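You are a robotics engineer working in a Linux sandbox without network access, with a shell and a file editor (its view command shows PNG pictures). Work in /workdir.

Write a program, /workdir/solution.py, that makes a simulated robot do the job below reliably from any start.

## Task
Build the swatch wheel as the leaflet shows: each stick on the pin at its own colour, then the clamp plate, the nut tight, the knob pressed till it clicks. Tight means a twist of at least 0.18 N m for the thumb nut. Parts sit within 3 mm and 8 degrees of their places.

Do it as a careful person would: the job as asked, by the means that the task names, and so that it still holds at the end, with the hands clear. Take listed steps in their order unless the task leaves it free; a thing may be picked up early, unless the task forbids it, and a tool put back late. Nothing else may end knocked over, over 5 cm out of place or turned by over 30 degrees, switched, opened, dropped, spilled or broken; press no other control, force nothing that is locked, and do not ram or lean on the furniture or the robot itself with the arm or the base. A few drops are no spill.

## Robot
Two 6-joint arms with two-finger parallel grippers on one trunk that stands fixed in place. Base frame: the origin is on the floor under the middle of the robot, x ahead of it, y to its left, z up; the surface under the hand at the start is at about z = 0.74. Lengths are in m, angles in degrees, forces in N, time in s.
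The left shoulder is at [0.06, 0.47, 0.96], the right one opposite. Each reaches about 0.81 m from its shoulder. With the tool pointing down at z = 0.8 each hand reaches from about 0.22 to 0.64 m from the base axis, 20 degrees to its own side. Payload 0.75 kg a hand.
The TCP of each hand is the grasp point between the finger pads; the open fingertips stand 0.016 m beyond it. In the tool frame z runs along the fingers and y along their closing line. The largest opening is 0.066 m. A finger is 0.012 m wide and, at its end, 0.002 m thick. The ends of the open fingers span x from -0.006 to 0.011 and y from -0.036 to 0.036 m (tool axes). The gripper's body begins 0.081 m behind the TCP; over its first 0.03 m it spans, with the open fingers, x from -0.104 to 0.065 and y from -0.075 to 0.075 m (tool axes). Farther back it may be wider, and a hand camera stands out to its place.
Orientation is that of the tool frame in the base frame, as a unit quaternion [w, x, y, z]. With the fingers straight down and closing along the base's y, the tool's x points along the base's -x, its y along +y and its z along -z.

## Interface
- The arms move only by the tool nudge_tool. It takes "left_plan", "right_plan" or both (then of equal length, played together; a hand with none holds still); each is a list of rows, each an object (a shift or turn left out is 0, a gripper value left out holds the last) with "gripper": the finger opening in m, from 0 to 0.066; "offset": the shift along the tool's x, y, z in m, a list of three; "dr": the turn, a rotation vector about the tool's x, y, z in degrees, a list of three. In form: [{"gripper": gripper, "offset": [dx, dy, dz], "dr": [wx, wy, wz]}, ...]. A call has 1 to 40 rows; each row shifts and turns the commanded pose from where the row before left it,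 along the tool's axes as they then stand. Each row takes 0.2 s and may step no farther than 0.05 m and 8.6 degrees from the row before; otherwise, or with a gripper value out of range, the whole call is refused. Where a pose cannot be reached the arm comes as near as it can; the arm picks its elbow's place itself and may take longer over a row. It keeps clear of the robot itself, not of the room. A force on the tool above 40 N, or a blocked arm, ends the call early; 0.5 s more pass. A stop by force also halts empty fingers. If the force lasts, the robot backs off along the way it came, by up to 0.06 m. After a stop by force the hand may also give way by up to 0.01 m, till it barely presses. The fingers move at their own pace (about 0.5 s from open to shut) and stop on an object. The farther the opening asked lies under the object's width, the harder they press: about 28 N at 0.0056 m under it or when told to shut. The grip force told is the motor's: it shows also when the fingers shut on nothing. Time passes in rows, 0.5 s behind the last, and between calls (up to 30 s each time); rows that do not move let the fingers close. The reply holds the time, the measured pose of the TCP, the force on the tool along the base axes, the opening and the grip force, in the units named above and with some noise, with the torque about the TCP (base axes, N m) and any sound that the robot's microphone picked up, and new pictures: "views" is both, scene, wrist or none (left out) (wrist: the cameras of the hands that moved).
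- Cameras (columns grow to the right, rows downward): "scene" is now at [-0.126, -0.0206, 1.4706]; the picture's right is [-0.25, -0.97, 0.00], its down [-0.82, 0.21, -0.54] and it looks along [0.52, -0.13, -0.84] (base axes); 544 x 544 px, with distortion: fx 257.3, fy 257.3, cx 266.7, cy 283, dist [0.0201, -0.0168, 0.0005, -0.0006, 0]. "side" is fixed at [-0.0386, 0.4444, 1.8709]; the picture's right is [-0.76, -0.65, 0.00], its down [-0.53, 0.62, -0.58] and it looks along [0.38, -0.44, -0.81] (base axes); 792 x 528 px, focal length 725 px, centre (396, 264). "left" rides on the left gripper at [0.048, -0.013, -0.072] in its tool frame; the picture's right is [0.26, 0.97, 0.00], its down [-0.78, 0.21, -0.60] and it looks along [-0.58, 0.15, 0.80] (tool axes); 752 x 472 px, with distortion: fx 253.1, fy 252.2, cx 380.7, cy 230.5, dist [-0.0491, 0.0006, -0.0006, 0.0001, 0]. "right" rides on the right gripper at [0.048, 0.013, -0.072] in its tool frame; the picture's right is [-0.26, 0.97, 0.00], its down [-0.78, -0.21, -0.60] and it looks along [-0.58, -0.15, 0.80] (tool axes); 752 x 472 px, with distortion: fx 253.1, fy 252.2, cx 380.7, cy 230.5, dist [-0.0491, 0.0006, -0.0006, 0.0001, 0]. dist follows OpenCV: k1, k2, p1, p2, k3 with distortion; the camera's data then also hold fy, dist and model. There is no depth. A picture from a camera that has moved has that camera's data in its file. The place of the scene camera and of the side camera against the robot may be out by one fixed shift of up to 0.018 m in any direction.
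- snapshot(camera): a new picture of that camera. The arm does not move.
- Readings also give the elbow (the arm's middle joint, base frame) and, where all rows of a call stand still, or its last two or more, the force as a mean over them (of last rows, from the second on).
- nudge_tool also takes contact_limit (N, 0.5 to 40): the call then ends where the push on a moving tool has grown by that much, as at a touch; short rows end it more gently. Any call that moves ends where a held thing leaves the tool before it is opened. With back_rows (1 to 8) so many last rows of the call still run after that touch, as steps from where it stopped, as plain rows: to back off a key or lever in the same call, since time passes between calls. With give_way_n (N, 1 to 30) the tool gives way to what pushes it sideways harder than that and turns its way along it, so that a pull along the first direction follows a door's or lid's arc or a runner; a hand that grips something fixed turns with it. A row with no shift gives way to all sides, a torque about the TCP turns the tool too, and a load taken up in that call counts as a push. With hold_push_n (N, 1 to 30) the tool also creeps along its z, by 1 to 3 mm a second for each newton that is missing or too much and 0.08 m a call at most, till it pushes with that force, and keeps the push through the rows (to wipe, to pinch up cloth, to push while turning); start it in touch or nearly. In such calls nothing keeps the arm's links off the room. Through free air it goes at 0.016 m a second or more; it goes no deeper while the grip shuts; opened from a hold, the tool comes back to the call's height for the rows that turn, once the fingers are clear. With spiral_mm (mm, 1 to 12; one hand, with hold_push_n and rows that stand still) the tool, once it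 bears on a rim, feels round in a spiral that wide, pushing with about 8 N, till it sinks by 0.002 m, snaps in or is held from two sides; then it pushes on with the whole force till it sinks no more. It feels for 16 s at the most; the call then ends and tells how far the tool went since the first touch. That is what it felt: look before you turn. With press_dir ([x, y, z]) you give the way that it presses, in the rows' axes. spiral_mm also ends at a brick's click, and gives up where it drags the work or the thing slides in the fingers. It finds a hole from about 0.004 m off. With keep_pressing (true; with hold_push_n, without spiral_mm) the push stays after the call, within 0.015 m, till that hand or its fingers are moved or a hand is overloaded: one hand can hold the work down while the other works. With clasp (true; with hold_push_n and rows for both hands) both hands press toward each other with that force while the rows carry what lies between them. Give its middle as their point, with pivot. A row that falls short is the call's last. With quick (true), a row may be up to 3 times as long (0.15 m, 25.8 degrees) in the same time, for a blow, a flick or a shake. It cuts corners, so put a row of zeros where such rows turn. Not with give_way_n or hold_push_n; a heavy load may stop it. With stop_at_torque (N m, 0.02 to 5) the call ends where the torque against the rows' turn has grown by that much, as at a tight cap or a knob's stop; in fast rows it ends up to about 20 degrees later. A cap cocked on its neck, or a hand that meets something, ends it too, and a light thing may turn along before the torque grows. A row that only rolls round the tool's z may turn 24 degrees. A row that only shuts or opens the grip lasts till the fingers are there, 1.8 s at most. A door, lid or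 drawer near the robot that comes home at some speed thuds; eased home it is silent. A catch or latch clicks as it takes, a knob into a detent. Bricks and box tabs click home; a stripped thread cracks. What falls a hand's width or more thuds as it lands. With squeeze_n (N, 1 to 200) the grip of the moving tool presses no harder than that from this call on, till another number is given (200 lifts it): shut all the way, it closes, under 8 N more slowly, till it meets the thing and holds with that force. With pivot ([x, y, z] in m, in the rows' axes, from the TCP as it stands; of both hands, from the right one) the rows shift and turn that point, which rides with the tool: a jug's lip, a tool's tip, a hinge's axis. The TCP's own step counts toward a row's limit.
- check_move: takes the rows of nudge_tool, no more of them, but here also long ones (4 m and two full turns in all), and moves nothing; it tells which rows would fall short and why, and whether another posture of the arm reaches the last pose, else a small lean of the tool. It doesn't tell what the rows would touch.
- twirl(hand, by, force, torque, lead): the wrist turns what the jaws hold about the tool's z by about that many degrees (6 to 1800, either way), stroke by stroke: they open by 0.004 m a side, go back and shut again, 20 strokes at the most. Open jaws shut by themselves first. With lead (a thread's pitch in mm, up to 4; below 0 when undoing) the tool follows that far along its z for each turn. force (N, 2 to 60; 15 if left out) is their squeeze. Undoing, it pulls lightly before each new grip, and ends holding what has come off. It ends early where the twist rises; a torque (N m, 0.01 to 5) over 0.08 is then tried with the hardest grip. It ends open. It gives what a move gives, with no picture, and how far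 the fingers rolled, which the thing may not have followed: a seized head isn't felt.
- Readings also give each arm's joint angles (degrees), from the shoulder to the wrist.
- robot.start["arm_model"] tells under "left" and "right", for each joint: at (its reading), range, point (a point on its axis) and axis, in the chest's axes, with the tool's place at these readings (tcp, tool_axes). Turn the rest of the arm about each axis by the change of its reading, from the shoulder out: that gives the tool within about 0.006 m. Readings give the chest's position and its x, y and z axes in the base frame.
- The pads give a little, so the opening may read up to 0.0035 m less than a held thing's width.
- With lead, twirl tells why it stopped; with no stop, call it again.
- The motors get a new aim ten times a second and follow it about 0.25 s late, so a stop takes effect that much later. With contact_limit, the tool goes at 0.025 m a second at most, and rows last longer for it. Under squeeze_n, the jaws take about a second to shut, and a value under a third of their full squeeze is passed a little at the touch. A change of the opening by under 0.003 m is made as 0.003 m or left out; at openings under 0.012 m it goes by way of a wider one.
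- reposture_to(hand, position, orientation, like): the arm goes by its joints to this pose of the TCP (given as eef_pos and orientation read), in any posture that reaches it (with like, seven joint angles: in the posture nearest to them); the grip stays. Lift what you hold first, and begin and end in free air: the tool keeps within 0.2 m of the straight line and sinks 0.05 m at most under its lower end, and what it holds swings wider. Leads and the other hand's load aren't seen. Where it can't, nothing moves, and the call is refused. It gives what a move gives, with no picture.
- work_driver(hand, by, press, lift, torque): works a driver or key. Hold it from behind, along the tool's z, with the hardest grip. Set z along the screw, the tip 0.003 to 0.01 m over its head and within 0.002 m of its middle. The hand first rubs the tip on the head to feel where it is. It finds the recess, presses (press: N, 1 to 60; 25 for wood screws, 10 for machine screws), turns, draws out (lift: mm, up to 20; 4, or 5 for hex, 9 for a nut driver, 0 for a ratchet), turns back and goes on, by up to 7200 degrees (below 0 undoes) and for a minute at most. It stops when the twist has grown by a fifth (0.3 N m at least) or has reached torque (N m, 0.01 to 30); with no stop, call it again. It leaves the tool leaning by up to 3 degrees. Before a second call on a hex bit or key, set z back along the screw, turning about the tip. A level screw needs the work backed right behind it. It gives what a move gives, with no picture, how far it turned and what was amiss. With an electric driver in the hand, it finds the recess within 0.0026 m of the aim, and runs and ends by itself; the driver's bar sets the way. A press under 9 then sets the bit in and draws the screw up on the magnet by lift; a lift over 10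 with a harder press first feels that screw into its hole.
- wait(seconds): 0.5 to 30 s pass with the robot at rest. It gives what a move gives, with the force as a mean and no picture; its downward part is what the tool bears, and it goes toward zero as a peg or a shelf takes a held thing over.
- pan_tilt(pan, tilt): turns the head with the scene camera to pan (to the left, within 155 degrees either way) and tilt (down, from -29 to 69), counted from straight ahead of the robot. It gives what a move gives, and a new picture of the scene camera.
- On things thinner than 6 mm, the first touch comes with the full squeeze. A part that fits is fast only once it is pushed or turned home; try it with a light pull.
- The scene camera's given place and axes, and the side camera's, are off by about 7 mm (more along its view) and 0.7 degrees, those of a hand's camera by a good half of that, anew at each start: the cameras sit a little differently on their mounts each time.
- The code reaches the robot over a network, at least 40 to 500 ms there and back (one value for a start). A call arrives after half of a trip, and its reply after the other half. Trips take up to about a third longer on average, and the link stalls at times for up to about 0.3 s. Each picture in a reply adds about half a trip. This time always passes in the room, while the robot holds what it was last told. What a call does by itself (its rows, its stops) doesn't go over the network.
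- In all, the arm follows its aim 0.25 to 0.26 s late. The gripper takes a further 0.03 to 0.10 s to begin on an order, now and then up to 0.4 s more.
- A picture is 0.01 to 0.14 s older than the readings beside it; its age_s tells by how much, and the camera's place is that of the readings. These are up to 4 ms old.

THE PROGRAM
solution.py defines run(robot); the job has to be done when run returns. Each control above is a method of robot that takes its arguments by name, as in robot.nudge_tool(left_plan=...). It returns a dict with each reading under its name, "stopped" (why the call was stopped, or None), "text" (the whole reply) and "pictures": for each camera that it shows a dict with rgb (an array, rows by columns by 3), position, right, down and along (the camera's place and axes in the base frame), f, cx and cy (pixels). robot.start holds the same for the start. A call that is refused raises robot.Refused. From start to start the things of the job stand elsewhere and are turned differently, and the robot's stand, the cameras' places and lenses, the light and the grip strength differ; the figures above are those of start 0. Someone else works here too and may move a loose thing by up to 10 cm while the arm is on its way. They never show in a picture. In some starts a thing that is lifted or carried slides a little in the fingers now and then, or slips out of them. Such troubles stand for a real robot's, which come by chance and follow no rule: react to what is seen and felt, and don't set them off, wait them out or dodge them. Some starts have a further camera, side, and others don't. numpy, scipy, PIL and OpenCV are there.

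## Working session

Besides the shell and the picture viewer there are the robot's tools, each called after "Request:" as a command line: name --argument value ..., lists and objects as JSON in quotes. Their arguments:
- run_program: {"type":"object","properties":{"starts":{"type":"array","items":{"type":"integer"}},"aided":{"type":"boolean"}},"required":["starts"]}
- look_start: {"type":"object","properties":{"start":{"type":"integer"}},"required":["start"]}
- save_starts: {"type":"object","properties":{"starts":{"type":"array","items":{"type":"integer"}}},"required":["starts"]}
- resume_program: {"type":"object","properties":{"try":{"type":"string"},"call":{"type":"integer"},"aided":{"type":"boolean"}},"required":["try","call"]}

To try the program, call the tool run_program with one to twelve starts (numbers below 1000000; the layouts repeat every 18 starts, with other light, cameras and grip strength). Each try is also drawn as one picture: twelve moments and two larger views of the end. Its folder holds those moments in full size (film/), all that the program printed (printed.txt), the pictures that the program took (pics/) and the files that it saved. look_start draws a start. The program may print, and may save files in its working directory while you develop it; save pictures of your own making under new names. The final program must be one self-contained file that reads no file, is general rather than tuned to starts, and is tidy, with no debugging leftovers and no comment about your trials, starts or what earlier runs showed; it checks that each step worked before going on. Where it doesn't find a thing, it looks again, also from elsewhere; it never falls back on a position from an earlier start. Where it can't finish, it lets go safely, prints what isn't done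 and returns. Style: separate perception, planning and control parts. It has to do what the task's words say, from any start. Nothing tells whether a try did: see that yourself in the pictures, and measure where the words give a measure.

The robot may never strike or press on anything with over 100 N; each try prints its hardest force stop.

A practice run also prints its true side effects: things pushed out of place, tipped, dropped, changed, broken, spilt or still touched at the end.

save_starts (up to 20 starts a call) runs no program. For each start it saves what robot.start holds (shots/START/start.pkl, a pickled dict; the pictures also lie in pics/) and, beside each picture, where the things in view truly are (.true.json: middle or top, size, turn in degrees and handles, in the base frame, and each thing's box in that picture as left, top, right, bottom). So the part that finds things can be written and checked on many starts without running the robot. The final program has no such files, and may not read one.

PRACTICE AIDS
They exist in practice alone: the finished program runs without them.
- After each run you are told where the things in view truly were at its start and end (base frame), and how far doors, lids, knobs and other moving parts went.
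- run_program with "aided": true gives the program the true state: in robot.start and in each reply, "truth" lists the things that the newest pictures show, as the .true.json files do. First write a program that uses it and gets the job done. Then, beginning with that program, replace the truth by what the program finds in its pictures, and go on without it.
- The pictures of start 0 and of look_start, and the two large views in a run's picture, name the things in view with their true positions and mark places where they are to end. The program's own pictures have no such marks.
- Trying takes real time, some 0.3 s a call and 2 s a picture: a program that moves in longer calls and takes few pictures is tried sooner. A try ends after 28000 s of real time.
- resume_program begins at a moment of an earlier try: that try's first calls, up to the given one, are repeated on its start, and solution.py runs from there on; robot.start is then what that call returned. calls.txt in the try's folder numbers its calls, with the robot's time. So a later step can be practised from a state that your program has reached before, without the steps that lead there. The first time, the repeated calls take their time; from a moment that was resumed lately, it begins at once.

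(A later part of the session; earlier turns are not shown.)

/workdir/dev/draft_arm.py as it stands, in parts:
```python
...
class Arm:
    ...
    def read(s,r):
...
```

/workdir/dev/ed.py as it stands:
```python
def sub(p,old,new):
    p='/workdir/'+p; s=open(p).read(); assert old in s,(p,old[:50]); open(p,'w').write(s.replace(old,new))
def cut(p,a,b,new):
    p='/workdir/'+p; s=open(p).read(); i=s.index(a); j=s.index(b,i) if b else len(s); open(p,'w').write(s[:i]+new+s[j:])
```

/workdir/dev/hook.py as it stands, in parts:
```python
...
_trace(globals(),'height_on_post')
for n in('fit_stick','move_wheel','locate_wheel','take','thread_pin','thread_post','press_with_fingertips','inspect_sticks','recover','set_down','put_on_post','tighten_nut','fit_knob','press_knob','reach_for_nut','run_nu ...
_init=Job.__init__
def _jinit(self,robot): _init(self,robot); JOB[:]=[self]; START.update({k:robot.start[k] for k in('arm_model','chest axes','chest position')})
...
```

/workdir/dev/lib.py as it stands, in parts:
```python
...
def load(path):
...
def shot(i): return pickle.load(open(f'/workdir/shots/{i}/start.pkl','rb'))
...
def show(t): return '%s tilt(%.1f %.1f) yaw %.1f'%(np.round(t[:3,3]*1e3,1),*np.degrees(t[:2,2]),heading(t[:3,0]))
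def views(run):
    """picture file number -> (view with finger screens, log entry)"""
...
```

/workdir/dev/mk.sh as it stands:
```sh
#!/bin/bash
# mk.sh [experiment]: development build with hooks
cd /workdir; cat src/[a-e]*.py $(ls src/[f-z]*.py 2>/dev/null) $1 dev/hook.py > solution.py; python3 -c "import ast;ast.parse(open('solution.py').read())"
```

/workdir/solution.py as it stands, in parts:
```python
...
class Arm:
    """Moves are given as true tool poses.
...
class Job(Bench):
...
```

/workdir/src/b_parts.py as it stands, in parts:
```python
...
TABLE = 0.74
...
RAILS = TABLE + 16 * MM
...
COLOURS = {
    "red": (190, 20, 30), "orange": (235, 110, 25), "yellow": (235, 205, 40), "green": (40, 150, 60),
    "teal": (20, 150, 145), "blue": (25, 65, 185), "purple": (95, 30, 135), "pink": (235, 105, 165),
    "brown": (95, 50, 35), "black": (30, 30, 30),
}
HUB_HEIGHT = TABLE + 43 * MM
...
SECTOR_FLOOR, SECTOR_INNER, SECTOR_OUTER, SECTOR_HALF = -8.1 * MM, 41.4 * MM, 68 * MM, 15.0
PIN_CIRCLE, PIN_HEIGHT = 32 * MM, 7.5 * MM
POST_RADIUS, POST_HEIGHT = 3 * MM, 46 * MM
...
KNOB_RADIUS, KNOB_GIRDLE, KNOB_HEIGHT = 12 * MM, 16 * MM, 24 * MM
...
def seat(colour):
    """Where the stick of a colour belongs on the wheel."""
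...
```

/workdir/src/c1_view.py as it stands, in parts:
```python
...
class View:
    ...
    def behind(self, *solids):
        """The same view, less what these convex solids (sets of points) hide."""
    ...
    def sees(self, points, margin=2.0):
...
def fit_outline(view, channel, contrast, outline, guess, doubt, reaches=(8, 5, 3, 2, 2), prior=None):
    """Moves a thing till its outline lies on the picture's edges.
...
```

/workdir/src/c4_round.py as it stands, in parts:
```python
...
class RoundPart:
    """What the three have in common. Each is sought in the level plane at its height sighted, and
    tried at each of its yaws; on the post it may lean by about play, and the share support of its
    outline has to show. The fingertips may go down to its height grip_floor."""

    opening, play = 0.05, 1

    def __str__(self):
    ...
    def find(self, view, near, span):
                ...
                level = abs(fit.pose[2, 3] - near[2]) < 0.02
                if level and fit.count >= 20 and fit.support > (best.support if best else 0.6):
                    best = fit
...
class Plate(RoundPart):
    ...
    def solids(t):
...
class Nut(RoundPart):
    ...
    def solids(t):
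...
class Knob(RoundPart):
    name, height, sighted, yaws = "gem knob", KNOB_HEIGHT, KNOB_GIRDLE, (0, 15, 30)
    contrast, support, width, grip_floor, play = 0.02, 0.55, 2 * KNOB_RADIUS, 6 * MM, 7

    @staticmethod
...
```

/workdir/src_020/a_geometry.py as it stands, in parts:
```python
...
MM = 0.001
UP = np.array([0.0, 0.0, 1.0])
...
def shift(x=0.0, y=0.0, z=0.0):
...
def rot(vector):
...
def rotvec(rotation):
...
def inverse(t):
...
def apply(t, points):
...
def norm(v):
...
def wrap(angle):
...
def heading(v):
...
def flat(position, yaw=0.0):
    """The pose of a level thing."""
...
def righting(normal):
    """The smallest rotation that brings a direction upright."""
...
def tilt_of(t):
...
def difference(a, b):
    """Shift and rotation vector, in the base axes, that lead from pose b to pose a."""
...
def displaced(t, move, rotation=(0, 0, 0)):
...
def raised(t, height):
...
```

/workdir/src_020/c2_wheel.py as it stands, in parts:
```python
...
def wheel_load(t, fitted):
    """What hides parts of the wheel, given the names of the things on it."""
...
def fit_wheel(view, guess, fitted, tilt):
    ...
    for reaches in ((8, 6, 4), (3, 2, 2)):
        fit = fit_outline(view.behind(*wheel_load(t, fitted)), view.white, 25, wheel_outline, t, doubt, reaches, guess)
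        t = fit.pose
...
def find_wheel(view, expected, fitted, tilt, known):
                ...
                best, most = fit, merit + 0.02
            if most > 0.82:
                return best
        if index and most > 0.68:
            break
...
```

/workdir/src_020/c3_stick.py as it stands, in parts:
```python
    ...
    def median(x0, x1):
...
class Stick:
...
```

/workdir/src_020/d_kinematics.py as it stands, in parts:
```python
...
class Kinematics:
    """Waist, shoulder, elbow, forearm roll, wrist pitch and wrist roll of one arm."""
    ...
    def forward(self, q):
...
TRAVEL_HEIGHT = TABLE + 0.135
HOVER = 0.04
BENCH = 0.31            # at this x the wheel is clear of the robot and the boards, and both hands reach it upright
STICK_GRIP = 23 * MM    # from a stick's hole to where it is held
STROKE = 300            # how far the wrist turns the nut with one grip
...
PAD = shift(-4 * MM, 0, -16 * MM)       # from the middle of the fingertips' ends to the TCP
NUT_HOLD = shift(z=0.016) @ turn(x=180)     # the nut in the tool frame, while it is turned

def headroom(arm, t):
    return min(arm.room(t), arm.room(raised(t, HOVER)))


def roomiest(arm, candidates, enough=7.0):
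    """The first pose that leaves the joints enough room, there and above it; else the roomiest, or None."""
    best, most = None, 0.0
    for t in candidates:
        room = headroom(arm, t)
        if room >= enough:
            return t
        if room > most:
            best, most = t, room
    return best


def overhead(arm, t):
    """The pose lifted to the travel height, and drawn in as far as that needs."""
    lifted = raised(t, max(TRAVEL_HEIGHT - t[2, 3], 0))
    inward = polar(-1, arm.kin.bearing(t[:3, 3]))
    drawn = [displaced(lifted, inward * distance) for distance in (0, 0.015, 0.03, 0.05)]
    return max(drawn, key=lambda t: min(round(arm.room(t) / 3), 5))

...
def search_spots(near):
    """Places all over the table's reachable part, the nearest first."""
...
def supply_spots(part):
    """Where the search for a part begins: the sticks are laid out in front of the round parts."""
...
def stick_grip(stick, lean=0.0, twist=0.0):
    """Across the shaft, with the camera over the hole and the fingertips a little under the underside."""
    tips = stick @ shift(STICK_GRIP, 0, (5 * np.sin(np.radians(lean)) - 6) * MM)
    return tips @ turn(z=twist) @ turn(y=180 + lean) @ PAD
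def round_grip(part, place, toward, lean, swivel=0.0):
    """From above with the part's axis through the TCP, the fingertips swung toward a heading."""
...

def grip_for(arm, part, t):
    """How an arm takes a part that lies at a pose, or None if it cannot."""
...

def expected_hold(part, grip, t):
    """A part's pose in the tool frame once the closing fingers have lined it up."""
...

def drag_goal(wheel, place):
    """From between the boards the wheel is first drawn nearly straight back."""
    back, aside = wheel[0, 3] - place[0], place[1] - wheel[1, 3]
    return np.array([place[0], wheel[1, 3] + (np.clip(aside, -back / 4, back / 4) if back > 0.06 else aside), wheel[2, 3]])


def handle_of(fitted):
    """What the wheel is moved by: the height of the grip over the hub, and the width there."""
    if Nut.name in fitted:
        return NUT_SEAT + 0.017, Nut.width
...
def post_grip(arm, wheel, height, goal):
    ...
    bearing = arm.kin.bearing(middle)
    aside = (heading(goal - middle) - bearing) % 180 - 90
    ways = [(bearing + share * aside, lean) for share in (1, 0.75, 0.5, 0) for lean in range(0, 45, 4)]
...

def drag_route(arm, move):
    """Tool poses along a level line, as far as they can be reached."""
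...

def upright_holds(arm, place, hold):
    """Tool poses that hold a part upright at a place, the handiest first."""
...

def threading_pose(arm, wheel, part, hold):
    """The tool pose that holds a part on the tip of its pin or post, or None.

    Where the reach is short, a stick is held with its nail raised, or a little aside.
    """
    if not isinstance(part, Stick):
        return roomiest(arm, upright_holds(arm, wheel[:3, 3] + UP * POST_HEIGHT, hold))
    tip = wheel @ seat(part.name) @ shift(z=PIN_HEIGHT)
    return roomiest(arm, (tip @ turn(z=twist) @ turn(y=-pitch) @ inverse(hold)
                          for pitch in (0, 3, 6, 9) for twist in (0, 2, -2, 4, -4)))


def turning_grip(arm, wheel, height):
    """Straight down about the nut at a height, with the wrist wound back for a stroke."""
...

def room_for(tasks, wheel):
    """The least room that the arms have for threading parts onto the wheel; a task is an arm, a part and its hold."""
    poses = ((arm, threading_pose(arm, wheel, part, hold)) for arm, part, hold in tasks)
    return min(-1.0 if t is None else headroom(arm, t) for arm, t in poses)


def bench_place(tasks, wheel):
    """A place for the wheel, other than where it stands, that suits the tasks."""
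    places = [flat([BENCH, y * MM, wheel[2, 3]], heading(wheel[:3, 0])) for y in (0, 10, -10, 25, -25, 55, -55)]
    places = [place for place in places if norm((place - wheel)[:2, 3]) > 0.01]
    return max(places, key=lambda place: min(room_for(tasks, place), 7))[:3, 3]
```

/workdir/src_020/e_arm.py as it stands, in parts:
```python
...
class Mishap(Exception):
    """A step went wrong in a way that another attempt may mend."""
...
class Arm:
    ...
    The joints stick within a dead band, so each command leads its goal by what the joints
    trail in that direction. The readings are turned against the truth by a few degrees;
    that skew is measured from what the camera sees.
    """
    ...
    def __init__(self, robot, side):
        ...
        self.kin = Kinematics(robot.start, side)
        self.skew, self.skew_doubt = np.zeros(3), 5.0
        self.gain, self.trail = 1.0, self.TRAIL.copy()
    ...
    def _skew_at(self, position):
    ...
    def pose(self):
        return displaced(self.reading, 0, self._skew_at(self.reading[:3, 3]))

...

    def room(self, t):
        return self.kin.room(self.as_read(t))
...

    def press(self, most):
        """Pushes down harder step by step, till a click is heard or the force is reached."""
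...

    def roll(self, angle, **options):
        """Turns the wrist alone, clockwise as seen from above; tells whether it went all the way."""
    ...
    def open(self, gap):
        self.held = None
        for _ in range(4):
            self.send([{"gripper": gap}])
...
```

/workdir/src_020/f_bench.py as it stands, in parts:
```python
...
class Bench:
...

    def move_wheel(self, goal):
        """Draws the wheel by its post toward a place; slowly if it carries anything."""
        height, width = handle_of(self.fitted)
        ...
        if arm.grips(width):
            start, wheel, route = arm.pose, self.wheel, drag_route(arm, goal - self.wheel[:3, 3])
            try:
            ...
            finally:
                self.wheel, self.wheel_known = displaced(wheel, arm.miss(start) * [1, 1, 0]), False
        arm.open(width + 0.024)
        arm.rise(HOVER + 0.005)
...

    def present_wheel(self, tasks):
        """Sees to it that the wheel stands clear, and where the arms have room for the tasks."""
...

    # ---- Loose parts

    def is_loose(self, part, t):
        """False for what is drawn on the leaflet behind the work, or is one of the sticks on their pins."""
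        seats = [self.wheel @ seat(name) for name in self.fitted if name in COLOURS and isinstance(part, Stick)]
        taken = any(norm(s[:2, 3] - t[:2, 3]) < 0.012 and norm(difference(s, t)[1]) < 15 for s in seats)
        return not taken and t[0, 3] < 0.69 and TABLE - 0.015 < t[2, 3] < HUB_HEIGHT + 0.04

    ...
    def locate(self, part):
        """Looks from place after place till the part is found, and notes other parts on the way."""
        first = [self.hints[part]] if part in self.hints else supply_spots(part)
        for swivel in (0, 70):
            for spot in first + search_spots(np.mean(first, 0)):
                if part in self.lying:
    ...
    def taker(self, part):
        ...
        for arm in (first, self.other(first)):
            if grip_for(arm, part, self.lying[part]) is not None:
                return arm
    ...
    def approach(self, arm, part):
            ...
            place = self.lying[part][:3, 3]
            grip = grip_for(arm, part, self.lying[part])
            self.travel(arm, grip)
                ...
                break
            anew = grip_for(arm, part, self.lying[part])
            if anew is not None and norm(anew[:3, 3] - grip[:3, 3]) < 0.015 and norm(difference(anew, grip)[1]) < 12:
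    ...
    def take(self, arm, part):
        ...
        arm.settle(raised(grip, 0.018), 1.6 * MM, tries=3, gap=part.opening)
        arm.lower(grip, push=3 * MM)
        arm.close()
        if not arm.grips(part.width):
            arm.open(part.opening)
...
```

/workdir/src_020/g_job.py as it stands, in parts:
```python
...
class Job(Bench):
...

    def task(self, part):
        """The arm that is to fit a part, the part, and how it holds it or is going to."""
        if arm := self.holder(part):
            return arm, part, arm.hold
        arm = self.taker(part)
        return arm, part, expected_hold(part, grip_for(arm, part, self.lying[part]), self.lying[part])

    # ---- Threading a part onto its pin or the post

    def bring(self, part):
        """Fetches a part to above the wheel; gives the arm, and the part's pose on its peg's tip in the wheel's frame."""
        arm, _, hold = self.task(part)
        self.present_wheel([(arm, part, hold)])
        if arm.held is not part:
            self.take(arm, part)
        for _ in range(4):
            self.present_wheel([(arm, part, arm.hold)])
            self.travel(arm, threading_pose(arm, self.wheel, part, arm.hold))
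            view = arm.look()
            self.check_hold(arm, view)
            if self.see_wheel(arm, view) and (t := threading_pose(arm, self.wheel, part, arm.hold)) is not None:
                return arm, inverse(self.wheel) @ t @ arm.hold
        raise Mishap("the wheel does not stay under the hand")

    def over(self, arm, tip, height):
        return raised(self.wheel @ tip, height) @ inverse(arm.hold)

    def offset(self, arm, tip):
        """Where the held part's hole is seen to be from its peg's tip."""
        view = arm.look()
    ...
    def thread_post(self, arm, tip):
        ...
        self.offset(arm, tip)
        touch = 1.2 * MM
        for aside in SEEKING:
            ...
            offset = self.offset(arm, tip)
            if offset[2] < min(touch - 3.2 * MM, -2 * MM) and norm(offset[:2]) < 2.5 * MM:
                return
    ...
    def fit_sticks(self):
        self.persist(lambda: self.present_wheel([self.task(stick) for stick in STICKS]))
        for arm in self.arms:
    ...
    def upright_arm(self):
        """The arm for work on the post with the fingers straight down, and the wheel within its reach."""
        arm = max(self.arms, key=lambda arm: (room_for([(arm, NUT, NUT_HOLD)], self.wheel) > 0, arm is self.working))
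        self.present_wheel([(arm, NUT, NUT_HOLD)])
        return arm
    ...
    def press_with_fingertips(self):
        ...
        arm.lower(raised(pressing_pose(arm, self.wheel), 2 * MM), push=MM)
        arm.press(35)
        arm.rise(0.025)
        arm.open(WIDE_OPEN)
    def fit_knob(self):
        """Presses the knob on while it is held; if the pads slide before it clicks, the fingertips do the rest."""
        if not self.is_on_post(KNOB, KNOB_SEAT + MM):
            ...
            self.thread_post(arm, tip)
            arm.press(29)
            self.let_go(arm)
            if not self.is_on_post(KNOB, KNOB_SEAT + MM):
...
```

```bash
cd /workdir && cat > /tmp/p4.py <<'E'
exec(open('/workdir/dev/ed.py').read())
# ---- perception
sub('src/c4_round.py','''    tried at each of its yaws; on the post it may lean by about play, and the share support of its
    outline has to show. The fingertips may go down to its height grip_floor."""

    opening, play = 0.05, 1
''','''    tried at each of its yaws. Of its outline the share likeness has to show where it lies loose, and
    the share support on the post; there it may lean by about play. The fingertips may go down to its
    height grip_floor."""

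    opening, likeness, play = 0.05, 0.6, 1
''')
sub('src/c4_round.py','fit.support > (best.support if best else 0.6):','fit.support > (best.support if best else self.likeness):')
sub('src/c4_round.py','''    contrast, support, width, grip_floor, play = 0.02, 0.55, 2 * KNOB_RADIUS, 6 * MM, 7
''','''    contrast, support, width, grip_floor = 0.02, 0.55, 2 * KNOB_RADIUS, 6 * MM
    likeness, play = 0.72, 7
''')
# ---- planning
cut('src/d_kinematics.py','def headroom(arm, t):','def overhead','''def headroom(arm, t):
    """The room that the joints have at a pose and above it."""
    return -1.0 if t is None else min(arm.room(t), arm.room(raised(t, HOVER)))


def first_good(candidates, room, enough=AMPLE):
    """The first candidate with enough room; else the one with clearly the most, or None if none has any."""
    best, most = None, 0.0
    for candidate in candidates:
        value = room(candidate)
        if value >= enough:
            return candidate
        if value > most:
            best, most = candidate, value + 0.5
    return best


def roomiest(arm, candidates, enough=AMPLE):
    return first_good(candidates, lambda t: headroom(arm, t), enough)


''')
sub('src/d_kinematics.py','HOVER = 0.04\n','HOVER = 0.04\nAMPLE = 7.0             # with so many degrees of room in its joints, an arm needs no better posture\n')
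sub('src/d_kinematics.py','(5 * np.sin(np.radians(lean)) - 6) * MM)','(5 * np.sin(np.radians(abs(lean))) - 6) * MM)')
cut('src/d_kinematics.py','def grip_for(arm, part, t):','def expected_hold','''def grips_for(arm, part, t):
    """The ways in which an arm can take a part that lies at a pose, the handiest first."""
    if isinstance(part, Stick):
        stick = flat(t[:3, 3], heading(t[:3, 0])) if tilt_of(t) < 6 else t
        grips = [roomiest(arm, (stick_grip(stick, lean, twist) for twist in (0, 3, -3, 6, -6, 8, -8)))
                 for lean in (0, 3, -3, 6, -6, 9, -9, 12, 15, 18, 21, 24)]
    else:
        bearing = arm.kin.bearing(t[:3, 3])
        grips = [roomiest(arm, (round_grip(part, t[:3, 3], bearing, lean) for lean in range(0, 40, 3)))]
    rooms = [headroom(arm, grip) for grip in grips]
    return [grip for grip, room in zip(grips, rooms) if room > 0 and room >= min(4, max(rooms))]


def grip_for(arm, part, t, wheel):
    """The handiest grip that also leaves room to thread the part onto the wheel; None if it cannot be taken."""
    grips = grips_for(arm, part, t)
    best = first_good(grips, lambda grip: room_to_thread(arm, wheel, part, expected_hold(part, grip, t)))
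    return grips[0] if grips and best is None else best


''')
cut('src/d_kinematics.py','def drag_goal(wheel, place):','def handle_of','''def drag_goal(wheel, place):
    """From between the boards the wheel is first drawn nearly straight back, and not turned."""
    back, aside = wheel[0, 3] - place[0, 3], place[1, 3] - wheel[1, 3]
    if back > 0.06:
        aside = np.clip(aside, -back / 4, back / 4)
    return displaced(wheel, [-back, aside, 0], difference(place, wheel)[1] * (back < 0.15))


''')
sub('src/d_kinematics.py','aside = (heading(goal - middle) - bearing) % 180 - 90','aside = (heading(goal[:3, 3] - middle) - bearing) % 180 - 90')
cut('src/d_kinematics.py','def drag_route(arm, move):','def upright_holds','''def drag_route(arm, wheel, goal):
    """The tool poses that take the gripped wheel toward a goal, as far as they can be reached."""
    (move, rotation), grip, route = difference(goal, wheel), inverse(wheel) @ arm.pose, []
    for share in np.linspace(0, 1, int(max(norm(move) / 0.012, norm(rotation) / 4)) + 2)[1:]:
        t = displaced(wheel, share * move * [1, 1, 0], share * rotation) @ grip
        if arm.room(t) < 2 and len(route) > 2:
            break
        route.append(t)
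    return route


''')
cut('src/d_kinematics.py','def threading_pose','def turning_grip','''def threading_pose(arm, wheel, part, hold):
    """The tool pose that holds a part on the tip of its pin or post, or None."""
    if isinstance(part, Stick):
        return roomiest(arm, [wheel @ seat(part.name) @ shift(z=PIN_HEIGHT) @ inverse(hold)])
    return roomiest(arm, upright_holds(arm, wheel[:3, 3] + UP * POST_HEIGHT, hold))


def room_to_thread(arm, wheel, part, hold):
    return headroom(arm, threading_pose(arm, wheel, part, hold))


''')
cut('src/d_kinematics.py','def room_for(tasks, wheel):',None,'''def room_for(tasks, wheel):
    """The least room that the arms have for threading; a task is an arm, a part, and the holds to choose from."""
    least = AMPLE
    for arm, part, holds in tasks:
        most = -1.0
        for hold in holds:
            most = max(most, room_to_thread(arm, wheel, part, hold))
            if most >= least:
                break
        least = min(least, most)
        if least <= 0:
            break
    return least


def bench_place(tasks, wheel):
    """A pose for the wheel, other than the one it has, that suits the tasks; None if there is none."""
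    ways = sorted(((y, yaw) for y in (0, 12, -12, 28, -28, 55, -55) for yaw in (0, 8, -8, 16, -16, 24, -24)),
                  key=lambda way: abs(way[0]) + abs(way[1]))
    places = [flat([BENCH, y * MM, wheel[2, 3]], heading(wheel[:3, 0]) + yaw) for y, yaw in ways]
    places = [place for place, (_, yaw) in zip(places, ways) if yaw or norm((place - wheel)[:2, 3]) > 0.01]
    return first_good(places, lambda place: room_for(tasks, place))
''')
# ---- arm
sub('src/e_arm.py','''    trail in that direction. The readings are turned against the truth by a few degrees;
    that skew is measured from what the camera sees.''','''    trail in that direction. The readings are off by some millimetres and turned by a few
    degrees; that offset and that skew are measured from what the camera sees.''')
sub('src/e_arm.py','self.skew, self.skew_doubt = np.zeros(3), 5.0','self.offset, self.skew, self.levelled_at = np.zeros(3), np.zeros(3), None')
cut('src/e_arm.py','''        return displaced(self.reading, 0, self._skew''','    def room(self, t):','''        return displaced(self.reading, self.offset, self._skew_at(self.reading[:3, 3]))

    def as_read(self, t):
        return displaced(t, -self.offset, -self._skew_at(t[:3, 3] - self.offset))

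    @property
    def skew_doubt(self):
        """The skew holds only about the posture in which it was measured."""
        change = np.inf if self.levelled_at is None else norm((self.q - self.levelled_at)[1:5])
        return min(0.2 + (change / 35) ** 2, 5.0)

    def level_by(self, fit):
        """Corrects the skew by a thing that is known to stand level, and gives that thing's pose anew."""
        in_tool = inverse(self.pose) @ fit.pose
        self.skew += rot([0, 0, -self.kin.bearing(self.reading[:3, 3])]) @ rotvec(righting(fit.pose[:3, 2]))
        if fit.count >= 120 and fit.support > 0.7:
            self.levelled_at = self.q
        t = self.pose @ in_tool
        return flat(t[:3, 3], heading(t[:3, 0]))

    def align(self, tool, seen, true):
        """Corrects the readings by a thing that was seen from a tool pose, and whose true pose is given."""
        yaw = UP * difference(true, seen)[1]
        self.skew += yaw
        self.offset += true[:3, 3] - apply(displaced(tool, 0, yaw) @ inverse(tool), seen[:3, 3])

''')
cut('src/e_arm.py','    def press(self, most):','    def roll(','''    def relax(self):
        """Takes the command back to where the arm is, so that it barely presses."""
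        self.send(self._rows([self.kin.forward(self.q + self.trail.mean(0))]) + [{}])

    def press(self, point, most, shove=0.0):
        """Pushes a point of the tool down harder step by step, till a click is heard or a force is reached.

        If it has not clicked by then, a shove follows; the stop on force is its normal end.
        """
        start = self.pose
        with suppress(Mishap):
            for _ in range(14):
                if self.heard_click or self.push > most:
                    break
                self.nudge(-UP * 4 * MM - 0.5 * self.miss(start, point) * [1, 1, 0], step=0.005)
            if shove and not self.heard_click:
                self.nudge(-UP * shove, step=shove / 2)
        self.relax()

''')
# ---- bench
sub('src/f_bench.py','''    def move_wheel(self, goal):
        """Draws the wheel by its post toward a place; slowly if it carries anything."""''','''    def align_arms(self):
        """Corrects the readings so that both arms see the wheel at one place, and at its true height."""
        sights = []
        for arm in self.arms + self.arms[:1]:
            self.locate_wheel(arm)
            sights.append((self.working, self.working.pose, self.wheel))
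        (_, _, first), (one, _, second), (other, _, third) = sights
        if one is other or norm((first - third)[:3, 3]) > 6 * MM:
            raise Mishap("the wheel has moved")
        move, rotation = difference(third, second)
        self.wheel = displaced(second, move / 2, rotation / 2)
        self.wheel[2, 3] = HUB_HEIGHT
        for arm, tool, seen in sights[1:]:
            arm.align(tool, seen, self.wheel)

    def move_wheel(self, goal):
        """Draws the wheel by its post toward a pose; slowly if it carries anything."""''')
sub('src/f_bench.py','drag_route(arm, goal - self.wheel[:3, 3])','drag_route(arm, self.wheel, goal)')
sub('src/f_bench.py','''                self.wheel, self.wheel_known = displaced(wheel, arm.miss(start) * [1, 1, 0]), False
''','''                moved = arm.pose @ inverse(start) @ wheel
                self.wheel, self.wheel_known = flat(np.r_[moved[:2, 3], wheel[2, 3]], heading(moved[:3, 0])), False
''')
cut('src/f_bench.py','    def present_wheel(self, tasks):','    # ---- Loose parts','''    def present_wheel(self, tasks, wanted=0):
        """Sees to it that the wheel stands clear, and where the arms have room for the tasks; if possible, the
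        room wanted."""
        for moves in range(9):
            if not self.wheel_known:
                self.locate_wheel()
            clear = self.fitted or -0.012 < self.wheel[0, 3] - BENCH < 0.04
            room = room_for(tasks, self.wheel) if clear else -1.0
            if room > (wanted if moves < 5 else 0):
                return
            place = bench_place(tasks, self.wheel)
            if clear and len(tasks) > 1 and (place is None or room_for(tasks, place) < room + 1):
                return
            if place is None:
                place = flat([BENCH, 0, self.wheel[2, 3]], heading(self.wheel[:3, 0]))
            self.move_wheel(drag_goal(self.wheel, place))
        raise Mishap("the wheel cannot be brought within reach")

''')
sub('src/f_bench.py','''        """False for what is drawn on the leaflet behind the work, or is one of the sticks on their pins."""''','''        """False for what is drawn on the leaflet behind the work, for the wheel's own sectors, and for the
        sticks on their pins."""''')
sub('src/f_bench.py','''        return not taken and t[0, 3] < 0.69 and TABLE - 0.015 < t[2, 3] < HUB_HEIGHT + 0.04''','''        inside = norm((t - self.wheel)[:2, 3]) < SECTOR_OUTER and t[2, 3] < HUB_HEIGHT - 0.015
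        return not taken and not inside and t[0, 3] < 0.69 and TABLE - 0.025 < t[2, 3] < HUB_HEIGHT + 0.04''')
sub('src/f_bench.py','''        first = [self.hints[part]] if part in self.hints else supply_spots(part)
        for swivel in (0, 70):
            for spot in first + search_spots(np.mean(first, 0)):''','''        first = [self.hints[part]] if part in self.hints else supply_spots(part)
        for swivel in (0, 70):
            for spot in first + search_spots(np.mean(first, 0)):''')
sub('src/f_bench.py','if grip_for(arm, part, self.lying[part]) is not None:','if grips_for(arm, part, self.lying[part]):')
sub('src/f_bench.py','grip = grip_for(arm, part, self.lying[part])','grip = grip_for(arm, part, self.lying[part], self.wheel)')
sub('src/f_bench.py','anew = grip_for(arm, part, self.lying[part])','anew = grip_for(arm, part, self.lying[part], self.wheel)')
sub('src/f_bench.py','''        arm.lower(grip, push=3 * MM)
        arm.close()
        if not arm.grips(part.width):''','''        if arm.lower(grip, push=3 * MM) > 2 * MM:
            arm.relax()
        arm.close()
        if not arm.grips(part.width):''')
# ---- job
cut('src/g_job.py','    def task(self, part):','    def over(self','''    def task(self, part):
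        """The arm that is to fit a part, the part, and how it holds it or could hold it."""
        if arm := self.holder(part):
            return arm, part, [arm.hold]
        arm, lying = self.taker(part), self.lying[part]
        return arm, part, [expected_hold(part, grip, lying) for grip in grips_for(arm, part, lying)]

    # ---- Threading a part onto its pin or the post

    def bring(self, part):
        """Fetches a part to above the wheel; gives the arm, and the part's pose on its peg's tip as from the wheel."""
        arm, _, _ = task = self.task(part)
        if arm.held is not part:
            self.present_wheel([task])
            self.take(arm, part)
        for _ in range(4):
            tasks = [self.task(part)]
            if room_for(tasks, self.wheel) <= 0 and bench_place(tasks, self.wheel) is None:
                self.set_down(arm)
                raise Mishap(f"the {part} sat badly in the fingers")
            self.present_wheel(tasks)
            self.travel(arm, threading_pose(arm, self.wheel, part, arm.hold))
            view = arm.look()
            self.check_hold(arm, view)
            if self.see_wheel(arm, view) and (t := threading_pose(arm, self.wheel, part, arm.hold)) is not None:
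                return arm, inverse(self.wheel) @ t @ arm.hold
        raise Mishap("the wheel does not stay under the hand")

''')
sub('src/g_job.py','touch = 1.2 * MM','touch = 0.5 * MM')
sub('src/g_job.py','if offset[2] < min(touch - 3.2 * MM, -2 * MM) and norm(offset[:2]) < 2.5 * MM:','if offset[2] < -3.3 * MM and norm(offset[:2]) < 2.5 * MM:')
cut('src/g_job.py','''        self.persist(lambda: self.present_wheel([self.task(stick) for stick in STICKS]))''','        for _ in range(4):','''        tasks = self.persist(lambda: [self.task(stick) for stick in STICKS])
        self.persist(self.present_wheel, tasks)
        self.persist(self.align_arms)
        self.persist(self.present_wheel, tasks, 4)
''')
sub('src/g_job.py','''        arm = max(self.arms, key=lambda arm: (room_for([(arm, NUT, NUT_HOLD)], self.wheel) > 0, arm is self.working))
        self.present_wheel([(arm, NUT, NUT_HOLD)])''','''        arm = max(self.arms, key=lambda arm: (room_to_thread(arm, self.wheel, NUT, NUT_HOLD) > 0, arm is self.working))
        self.present_wheel([(arm, NUT, [NUT_HOLD])])''')
sub('src/g_job.py','        arm.press(35)\n','        arm.press(-PAD[:3, 3], 28, shove=0.024)\n')
sub('src/g_job.py','            arm.press(29)\n','            arm.press(arm.hold[:3, 3], 9)\n')
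sub('src/g_job.py','"""Presses the knob on while it is held; if the pads slide before it clicks, the fingertips do the rest."""','"""Sets the knob on lightly, as the pads would slide under a hard push; the fingertips press it home."""')
E
python3 /tmp/p4.py && cat > dev/x18.py <<'E'
exec(open('/workdir/dev/lib.py').read())
class A:
    def __init__(s,S,side): s.kin=Kinematics(S,side); s.sign=1 if side=='left' else -1; s.side=side
    def room(s,t): return s.kin.room(t)
for i in map(int,sys.argv[1:]):
    S=shot(i); arms=[A(S,s) for s in('left','right')]; T={}
    for f in glob.glob('/workdir/shots/%d/pics/*.true.json'%i):
        d=json.load(open(f)); d=d if isinstance(d,list) else d.get('things',d.get('truth'))
        for t in d: T[t['name']]=t
    W=[t for n,t in T.items() if 'wheel base' in n][0]; wheel=flat([BENCH,0.02,HUB_HEIGHT],W['yaw']+90); tasks=[]; t0=time.time()
    for c in COLOURS:
        t=[t for n,t in T.items() if n.startswith(c) and 'stick' in n or c+' ' in n and 'stick' in n]
        if not t: print('missing',c); continue
        t=t[0]; st=flat(np.r_[t['centre'][:2],RAILS],t['yaw']+float(os.environ.get('Y',0)))@shift(-0.037); p=Stick(c)
        arm=min(arms,key=lambda a:norm(st[:3,3]-a.kin.shoulder)); tasks.append((arm,p,[expected_hold(p,g,st) for g in grips_for(arm,p,st)],st))
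    t1=time.time(); place=bench_place([t[:3] for t in tasks],wheel); t2=time.time()
    print(i,'%.1f %.1f s'%(t1-t0,t2-t1),place is not None and (round(place[1,3]*1e3),round(wrap(heading(place[:3,0])-W['yaw']-90)),round(room_for([t[:3] for t in tasks],place),1)),'plain %.1f'%room_for([t[:3] for t in tasks],flat([BENCH,0,HUB_HEIGHT],W['yaw']+90)),[len(t[2]) for t in tasks],place is not None and [round(180-abs(rotvec(expected_hold(p,grip_for(a,p,st,place),st))[1]))*int(np.sign(rotvec(expected_hold(p,grip_for(a,p,st,place),st))[1])) for a,p,h,st in tasks])
    if os.environ.get('V'): print([(n,t['centre'],t['yaw']) for n,t in T.items()][:6])
E
V=1 python3 dev/x18.py 0
```

```text
missing red
missing orange
missing yellow
missing green
missing teal
missing blue
missing purple
missing pink
missing brown
missing black
0 0.0 0.0 s (0, 0, 7.0) plain 7.0 [] []
[('swatch wheel base', [0.546, -0.109, 0.784], 180.0), ('swatch stick', [0.509, 0.155, 0.759], -180.0), ('clamp plate', [0.628, 0.13, 0.756], -112.0), ('thumb nut', [0.62, -0.334, 0.752], 38.0), ('gem knob', [0.616, -0.514, 0.752], -162.0), ('right swatch board', [0.545, -0.36, 0.748], -90.0)]
```

```bash
cd /workdir && python3 - <<'E'
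import json,glob
f=sorted(glob.glob('shots/0/pics/*.true.json')); print(f)
d=json.load(open([x for x in f if 'scene' in x][0])); d=d if isinstance(d,list) else d.get('things')
for t in d: print({k:v for k,v in t.items() if k not in('box',)})
E
```

```text
['shots/0/pics/000_left.true.json', 'shots/0/pics/000_right.true.json', 'shots/0/pics/000_scene.true.json', 'shots/0/pics/000_side.true.json']
{'name': 'swatch wheel base', 'centre': [0.546, -0.109, 0.784], 'size': [0.158, 0.158, 0.089], 'yaw': 180.0, 'tilt': 0, 'foot_top_z': [0.74, 0.829]}
{'name': 'swatch stick', 'centre': [0.495, -0.36, 0.759], 'size': [0.091, 0.018, 0.006], 'yaw': -180.0, 'tilt': 0, 'foot_top_z': [0.756, 0.762]}
{'name': 'swatch stick', 'centre': [0.509, 0.19, 0.759], 'size': [0.091, 0.018, 0.006], 'yaw': -180.0, 'tilt': 0, 'foot_top_z': [0.756, 0.762]}
{'name': 'swatch stick', 'centre': [0.495, -0.29, 0.759], 'size': [0.091, 0.018, 0.006], 'yaw': -180.0, 'tilt': 0, 'foot_top_z': [0.756, 0.762]}
{'name': 'swatch stick', 'centre': [0.509, 0.12, 0.759], 'size': [0.091, 0.018, 0.006], 'yaw': -180.0, 'tilt': 0, 'foot_top_z': [0.756, 0.762]}
{'name': 'swatch stick', 'centre': [0.495, -0.43, 0.759], 'size': [0.091, 0.018, 0.006], 'yaw': -180.0, 'tilt': 0, 'foot_top_z': [0.756, 0.762]}
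{'name': 'swatch stick', 'centre': [0.508, 0.225, 0.759], 'size': [0.091, 0.018, 0.006], 'yaw': -180.0, 'tilt': 0, 'foot_top_z': [0.756, 0.762]}
{'name': 'swatch stick', 'centre': [0.495, -0.325, 0.759], 'size': [0.091, 0.018, 0.006], 'yaw': -180.0, 'tilt': 0, 'foot_top_z': [0.756, 0.762]}
{'name': 'swatch stick', 'centre': [0.509, 0.085, 0.759], 'size': [0.091, 0.018, 0.006], 'yaw': -180.0, 'tilt': 0, 'foot_top_z': [0.756, 0.762]}
{'name': 'swatch stick', 'centre': [0.495, -0.395, 0.759], 'size': [0.091, 0.018, 0.006], 'yaw': -180.0, 'tilt': 0, 'foot_top_z': [0.756, 0.762]}
{'name': 'swatch stick', 'centre': [0.509, 0.155, 0.759], 'size': [0.091, 0.018, 0.006], 'yaw': -180.0, 'tilt': 0, 'foot_top_z': [0.756, 0.762]}
{'name': 'clamp plate', 'centre': [0.628, 0.13, 0.756], 'size': [0.08, 0.08, 0.02], 'yaw': -112.0, 'tilt': 0, 'foot_top_z': [0.746, 0.765]}
{'name': 'thumb nut', 'centre': [0.62, -0.334, 0.752], 'size': [0.029, 0.029, 0.012], 'yaw': 38.0, 'tilt': 0, 'foot_top_z': [0.746, 0.758]}
{'name': 'gem knob', 'centre': [0.616, -0.514, 0.752], 'size': [0.024, 0.024, 0.024], 'yaw': -162.0, 'tilt': 0, 'foot_top_z': [0.74, 0.764]}
{'name': 'right swatch board', 'centre': [0.545, -0.36, 0.748], 'size': [0.19, 0.21, 0.016], 'yaw': -90.0, 'tilt': 0, 'foot_top_z': [0.74, 0.756]}
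{'name': 'left swatch board', 'centre': [0.558, 0.156, 0.748], 'size': [0.19, 0.21, 0.016], 'yaw': -90.0, 'tilt': 0, 'foot_top_z': [0.74, 0.756]}
```

```bash
cd /workdir && cat > dev/x18.py <<'E'
exec(open('/workdir/dev/lib.py').read())
class A:
    def __init__(s,S,side): s.kin=Kinematics(S,side); s.sign=1 if side=='left' else -1; s.side=side
    def room(s,t): return s.kin.room(t)
for i in map(int,sys.argv[1:]):
    S=shot(i); arms=[A(S,s) for s in('left','right')]; rng=np.random.default_rng(i)
    d=json.load(open('/workdir/shots/%d/pics/000_scene.true.json'%i)); d=d if isinstance(d,list) else d.get('things')
    yaw=rng.uniform(0,360); wheel=flat([BENCH,0.02,HUB_HEIGHT],yaw); tasks=[]; t0=time.time()
    for c,t in zip(rng.permutation(list(COLOURS)),[t for t in d if t['name']=='swatch stick']):
        st=flat(np.r_[t['centre'][:2],RAILS],t['yaw'])@shift(-0.037); p=Stick(str(c))
        arm=min(arms,key=lambda a:norm(st[:3,3]-a.kin.shoulder)); tasks.append((arm,p,[expected_hold(p,g,st) for g in grips_for(arm,p,st)],st))
    t1=time.time(); place=bench_place([t[:3] for t in tasks],wheel); t2=time.time()
    lean=lambda h: round(np.degrees(np.arcsin(h[2,0])))
    print(i,'%.1f %.1f s'%(t1-t0,t2-t1),place is not None and (round(place[1,3]*1e3),round(wrap(heading(place[:3,0])-yaw)),round(room_for([t[:3] for t in tasks],place),1)),'plain %.1f'%room_for([t[:3] for t in tasks],flat([BENCH,0,HUB_HEIGHT],yaw)),[len(t[2]) for t in tasks],place is not None and [lean(expected_hold(p,grip_for(a,p,st,place),st)) for a,p,h,st in tasks])
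E
python3 dev/x18.py 0 1 2 3 4 5 6 7 8 > /tmp/a1 & python3 dev/x18.py 9 10 11 12 13 14 15 16 17 > /tmp/a2; wait; cat /tmp/a1 /tmp/a2
```

```text
0 2.2 0.1 s (0, 0, 7.0) plain 7.0 [11, 12, 12, 10, 10, 12, 12, 8, 10, 12] [0, 0, 0, 0, 0, 0, 0, -3, 0, 0]
1 1.3 0.1 s (0, 0, 7.0) plain 7.0 [12, 12, 12, 12, 11, 12, 12, 12, 12, 12] [0, 0, 0, 0, 0, 0, 0, -3, 0, 0]
2 1.4 0.2 s (0, 0, 7.0) plain 7.0 [12, 12, 10, 12, 12, 12, 12, 12, 12, 12] [0, 0, 0, 0, 3, 0, 0, 0, 0, 3]
3 1.0 0.1 s (0, 0, 7.0) plain 7.0 [12, 12, 12, 12, 12, 12, 12, 12, 12, 12] [0, 0, 0, 3, 0, 0, -12, 0, 3, 0]
4 0.9 0.1 s (0, 0, 7.0) plain 7.0 [12, 12, 12, 12, 12, 12, 12, 12, 12, 12] [0, 0, 0, 0, 0, 0, 0, 0, 0, 0]
5 1.2 0.1 s (0, 0, 7.0) plain 7.0 [12, 12, 12, 12, 12, 12, 12, 12, 12, 12] [0, 0, 0, 0, 0, 0, 3, 3, 0, 0]
6 1.7 0.2 s (0, 0, 7.0) plain 7.0 [12, 12, 12, 12, 10, 12, 12, 11, 11, 12] [3, 0, 0, 0, 0, 0, 0, 0, 0, 3]
7 1.5 0.2 s (0, 8, 7.0) plain -1.0 [12, 12, 12, 12, 10, 12, 12, 11, 11, 12] [0, 0, 0, 0, 0, 0, 0, 0, 0, 0]
8 1.1 0.1 s (0, 8, 7.0) plain -1.0 [12, 12, 12, 12, 12, 12, 12, 12, 12, 12] [0, 0, 0, 0, 0, 0, 0, 0, 0, 0]
9 1.4 0.1 s (0, 0, 7.0) plain 7.0 [11, 12, 12, 12, 10, 12, 12, 11, 10, 12] [3, 0, 0, 0, 0, 0, 0, 0, 0, 3]
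10 1.1 0.1 s (0, 0, 7.0) plain 7.0 [12, 11, 12, 12, 12, 10, 12, 12, 12, 12] [-3, 3, 0, 0, 0, 0, 0, 0, 0, 0]
11 1.7 0.1 s (0, 0, 7.0) plain 7.0 [11, 12, 12, 11, 10, 12, 12, 9, 10, 12] [0, 0, 0, 0, 0, 0, 0, 0, 0, 0]
12 1.3 0.1 s (0, 0, 7.0) plain 7.0 [12, 12, 12, 12, 12, 12, 12, 12, 12, 12] [0, 0, 0, 0, 0, 0, 0, 3, 0, 0]
13 1.4 0.4 s (0, 8, 7.0) plain 2.3 [12, 12, 12, 12, 10, 12, 12, 12, 11, 12] [0, 3, 0, 0, 0, 0, -6, 0, 0, 0]
14 1.5 0.1 s (0, 0, 7.0) plain 7.0 [12, 11, 9, 12, 12, 10, 12, 12, 12, 12] [0, 0, 0, 0, 3, 0, 0, 3, 0, 0]
15 1.1 0.1 s (0, 0, 7.0) plain 7.0 [12, 12, 12, 12, 12, 12, 12, 12, 12, 12] [3, 0, 0, 0, 0, 0, 0, 0, 0, 3]
16 1.2 0.2 s (0, 0, 7.0) plain 7.0 [12, 12, 12, 12, 11, 12, 12, 12, 12, 12] [0, 0, 3, 0, 0, 0, 0, 3, 0, 0]
17 1.1 0.1 s (0, 0, 7.0) plain 7.0 [12, 12, 12, 12, 11, 12, 12, 12, 12, 12] [0, 0, 0, 0, 0, 3, 0, 0, 0, 0]
```

```bash
cd /workdir && grep -h -B2 "would meet" runs/020_start*/printed.txt | sed 's/ e \[[^]]*\]//; s/  */ /g; s/\[ /[/g' | cut -c1-330 | head -20; grep -h "Trying again" runs/020_start*/printed.txt | cut -c1-80 | sort | uniq -c; cat dev/x1.py
```

```text
# take left gem knob
 [662 940] l repost [216.6 18.5 875.4] e None q [73 31 81 -5 69 4] F [-3.2, 10.3, -0.2] g 65.9 0 tw -0.04
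 [663 942] l 8 [226.1 16.5 825.2] q [72 36 83 -6 62 3] F [-0.2, -0.6, 3.2] g 65.9 0 tw 0.05 left hand out of reach, approached as far as the arm can: row 3 (row 3: the arm would meet the robot's body; short by 0.012 m and 0.0 degrees)
--
# take left gem knob
 [712 1010] l repost [216.1 19.4 874.8] e None q [73 31 82 -5 69 4] F [-3.3, 10.3, -0.5] g 65.9 0 tw -0.01
 [713 1011] l 8 [224. 17.3 828.2] q [72 35 83 -6 63 3] F [0.0, -1.7, 3.2] g 65.9 0 tw 0.01 left hand out of reach, approached as far as the arm can: row 3 (row 3: the arm would meet the robot's body; short by 0.013 m and 0.0 degrees)
      4 Trying again: stopped in row 1 (left hand): the force on the tool passed its lim
      1 Trying again: stopped in row 2 (right hand): the force on the tool passed its li
      8 Trying again: the gem knob is not where it was
      2 Trying again: the knob has not clicked
      1 Trying again: the knob is not on the post
      1 Trying again: the teal stick is not on its pin
     10 Trying again: the wheel cannot be brought within reach
      1 Trying again: the wheel does not stay under the hand
      3 Trying again: the wheel has moved
exec(open('/workdir/dev/lib.py').read())
run=sys.argv[1]; V=views(run)
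for k,(f,e) in V.src.items():
    if e['n'] in map(int,sys.argv[2:]):
        v=V[k]; w=e['wheel']; print(e['n'],'wheel',show(w),'pose',show(e['pose']),'skew',e['skew'])
        print([ (t['centre'],t['yaw']) for t in e['r']['truth'] if 'wheel' in t['name']])
        for tilt in (0.15,1,5):
            fit=fit_wheel(v,w,e['fitted'],tilt); print(tilt,show(fit.pose),fit.support,fit.count,sectors_match(v,fit.pose,e['fitted']))
            r=find_wheel(v,w,e['fitted'],tilt,True); print('   find',r and (show(r.pose),r.support,r.count))
        o=wheel_outline(apply(inverse(w),v.eye))
        save('v/a.png',[draw(v,[(apply(w,o[0]),(255,255,0)),(apply(fit.pose,o[0]),(0,255,255))],(200,0,752,240),2)])
```

```bash
cd /workdir && python3 - <<'E'
exec(open('/workdir/dev/ed.py').read())
cut('src/f_bench.py','''            if clear and len(tasks) > 1''','''            self.move_wheel(drag''','''            if clear and (place is None or room_for(tasks, place) < max(room, 0) + 1):
                return
            if place is None:
                place = flat([BENCH, 0, self.wheel[2, 3]], heading(self.wheel[:3, 0]))
''')
E
cat > dev/x19.py <<'E'
exec(open('/workdir/dev/lib.py').read())
P={p.name:p for p in [Stick(c) for c in COLOURS]+[Plate(),Nut(),Knob()]}
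def fw(view,guess,fitted,tilt,con):
    t, doubt = guess, [0.01, 0.01, 0.015, tilt, tilt, 8]
    for reaches in ((8, 6, 4), (3, 2, 2)):
        fit = fit_outline(view.behind(*wheel_load(t, fitted)), view.white, con, wheel_outline, t, doubt, reaches, guess); t = fit.pose
    return fit
for run in sys.argv[1:]:
    V=views('runs/'+run); L=pickle.load(open('runs/'+run+'/log.pkl','rb')); R=[]
    for k,(f,e) in V.src.items():
        w=e['wheel']
        if norm((e['pose']-w)[:2,3])>0.12 or not any('wheel base' in t['name'] for t in e['r']['truth']) or (k%3 and len(V.src)>100): continue
        v=V[k]
        if e['held']: v=v.behind(*P[e['held']].solids(e['pose']@e['hold']))
        fs=[fw(v,w,e['fitted'],2,c) for c in(25,14,8)]; del V[k]
        R.append([f.support for f in fs]+[norm((f.pose-fs[0].pose)[:3,3])*1e3 for f in fs[1:]])
    R=np.array(R); print(run,len(R),'p10',np.round(np.percentile(R,10,0)[:3],2),'med',np.round(np.median(R,0),2),'max',np.round(R.max(0)[3:],1))
E
python3 dev/x19.py 020_start{1,3,2} > /tmp/a1 & python3 dev/x19.py 020_start{5,6,8} > /tmp/a2; wait; cat /tmp/a1 /tmp/a2
```

```text
020_start1 36 p10 [0.05 0.06 0.08] med [0.95 0.97 0.97 0.02 0.02] max [11.5 10.5]
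020_start3 32 p10 [0.04 0.07 0.1 ] med [0.97 0.98 0.98 0.01 0.01] max [6.1 6. ]
020_start2 20 p10 [0.7  0.76 0.81] med [0.84 0.9  0.92 0.03 0.07] max [9.1 5.6]
020_start5 38 p10 [0.06 0.09 0.13] med [0.92 0.96 0.97 0.12 0.19] max [6.6 9.9]
020_start6 47 p10 [0.11 0.13 0.16] med [0.81 0.86 0.88 0.14 0.35] max [8.6 9. ]
020_start8 35 p10 [0.1  0.16 0.15] med [0.8  0.88 0.93 0.08 0.14] max [17.4 17.3]
```

```bash
cd /workdir && python3 - <<'E'
exec(open('/workdir/dev/ed.py').read())
sub('src/c2_wheel.py','view.white, 25, wheel_outline','view.white, 12, wheel_outline')
sub('src/c2_wheel.py','if most > 0.82:','if most > 0.85:')
sub('src/c2_wheel.py','if index and most > 0.68:','if index and most > 0.74:')
sub('dev/hook.py',"for n in('fit_stick',","for n in('align_arms','fit_stick',")
sub('dev/hook.py',"_init=Job.__init__","""_al=Arm.align
def _align(self,*a): _al(self,*a); print('    aligned',self.side,np.round(self.offset*1e3,1),np.round(self.skew,1))
Arm.align=_align
_init=Job.__init__""")
E
dev/mk.sh; python3 -m pyflakes solution.py 2>/dev/null | head; awk 'length>120{print FILENAME": "FNR}' src/*.py
```

```text
(no output)
```

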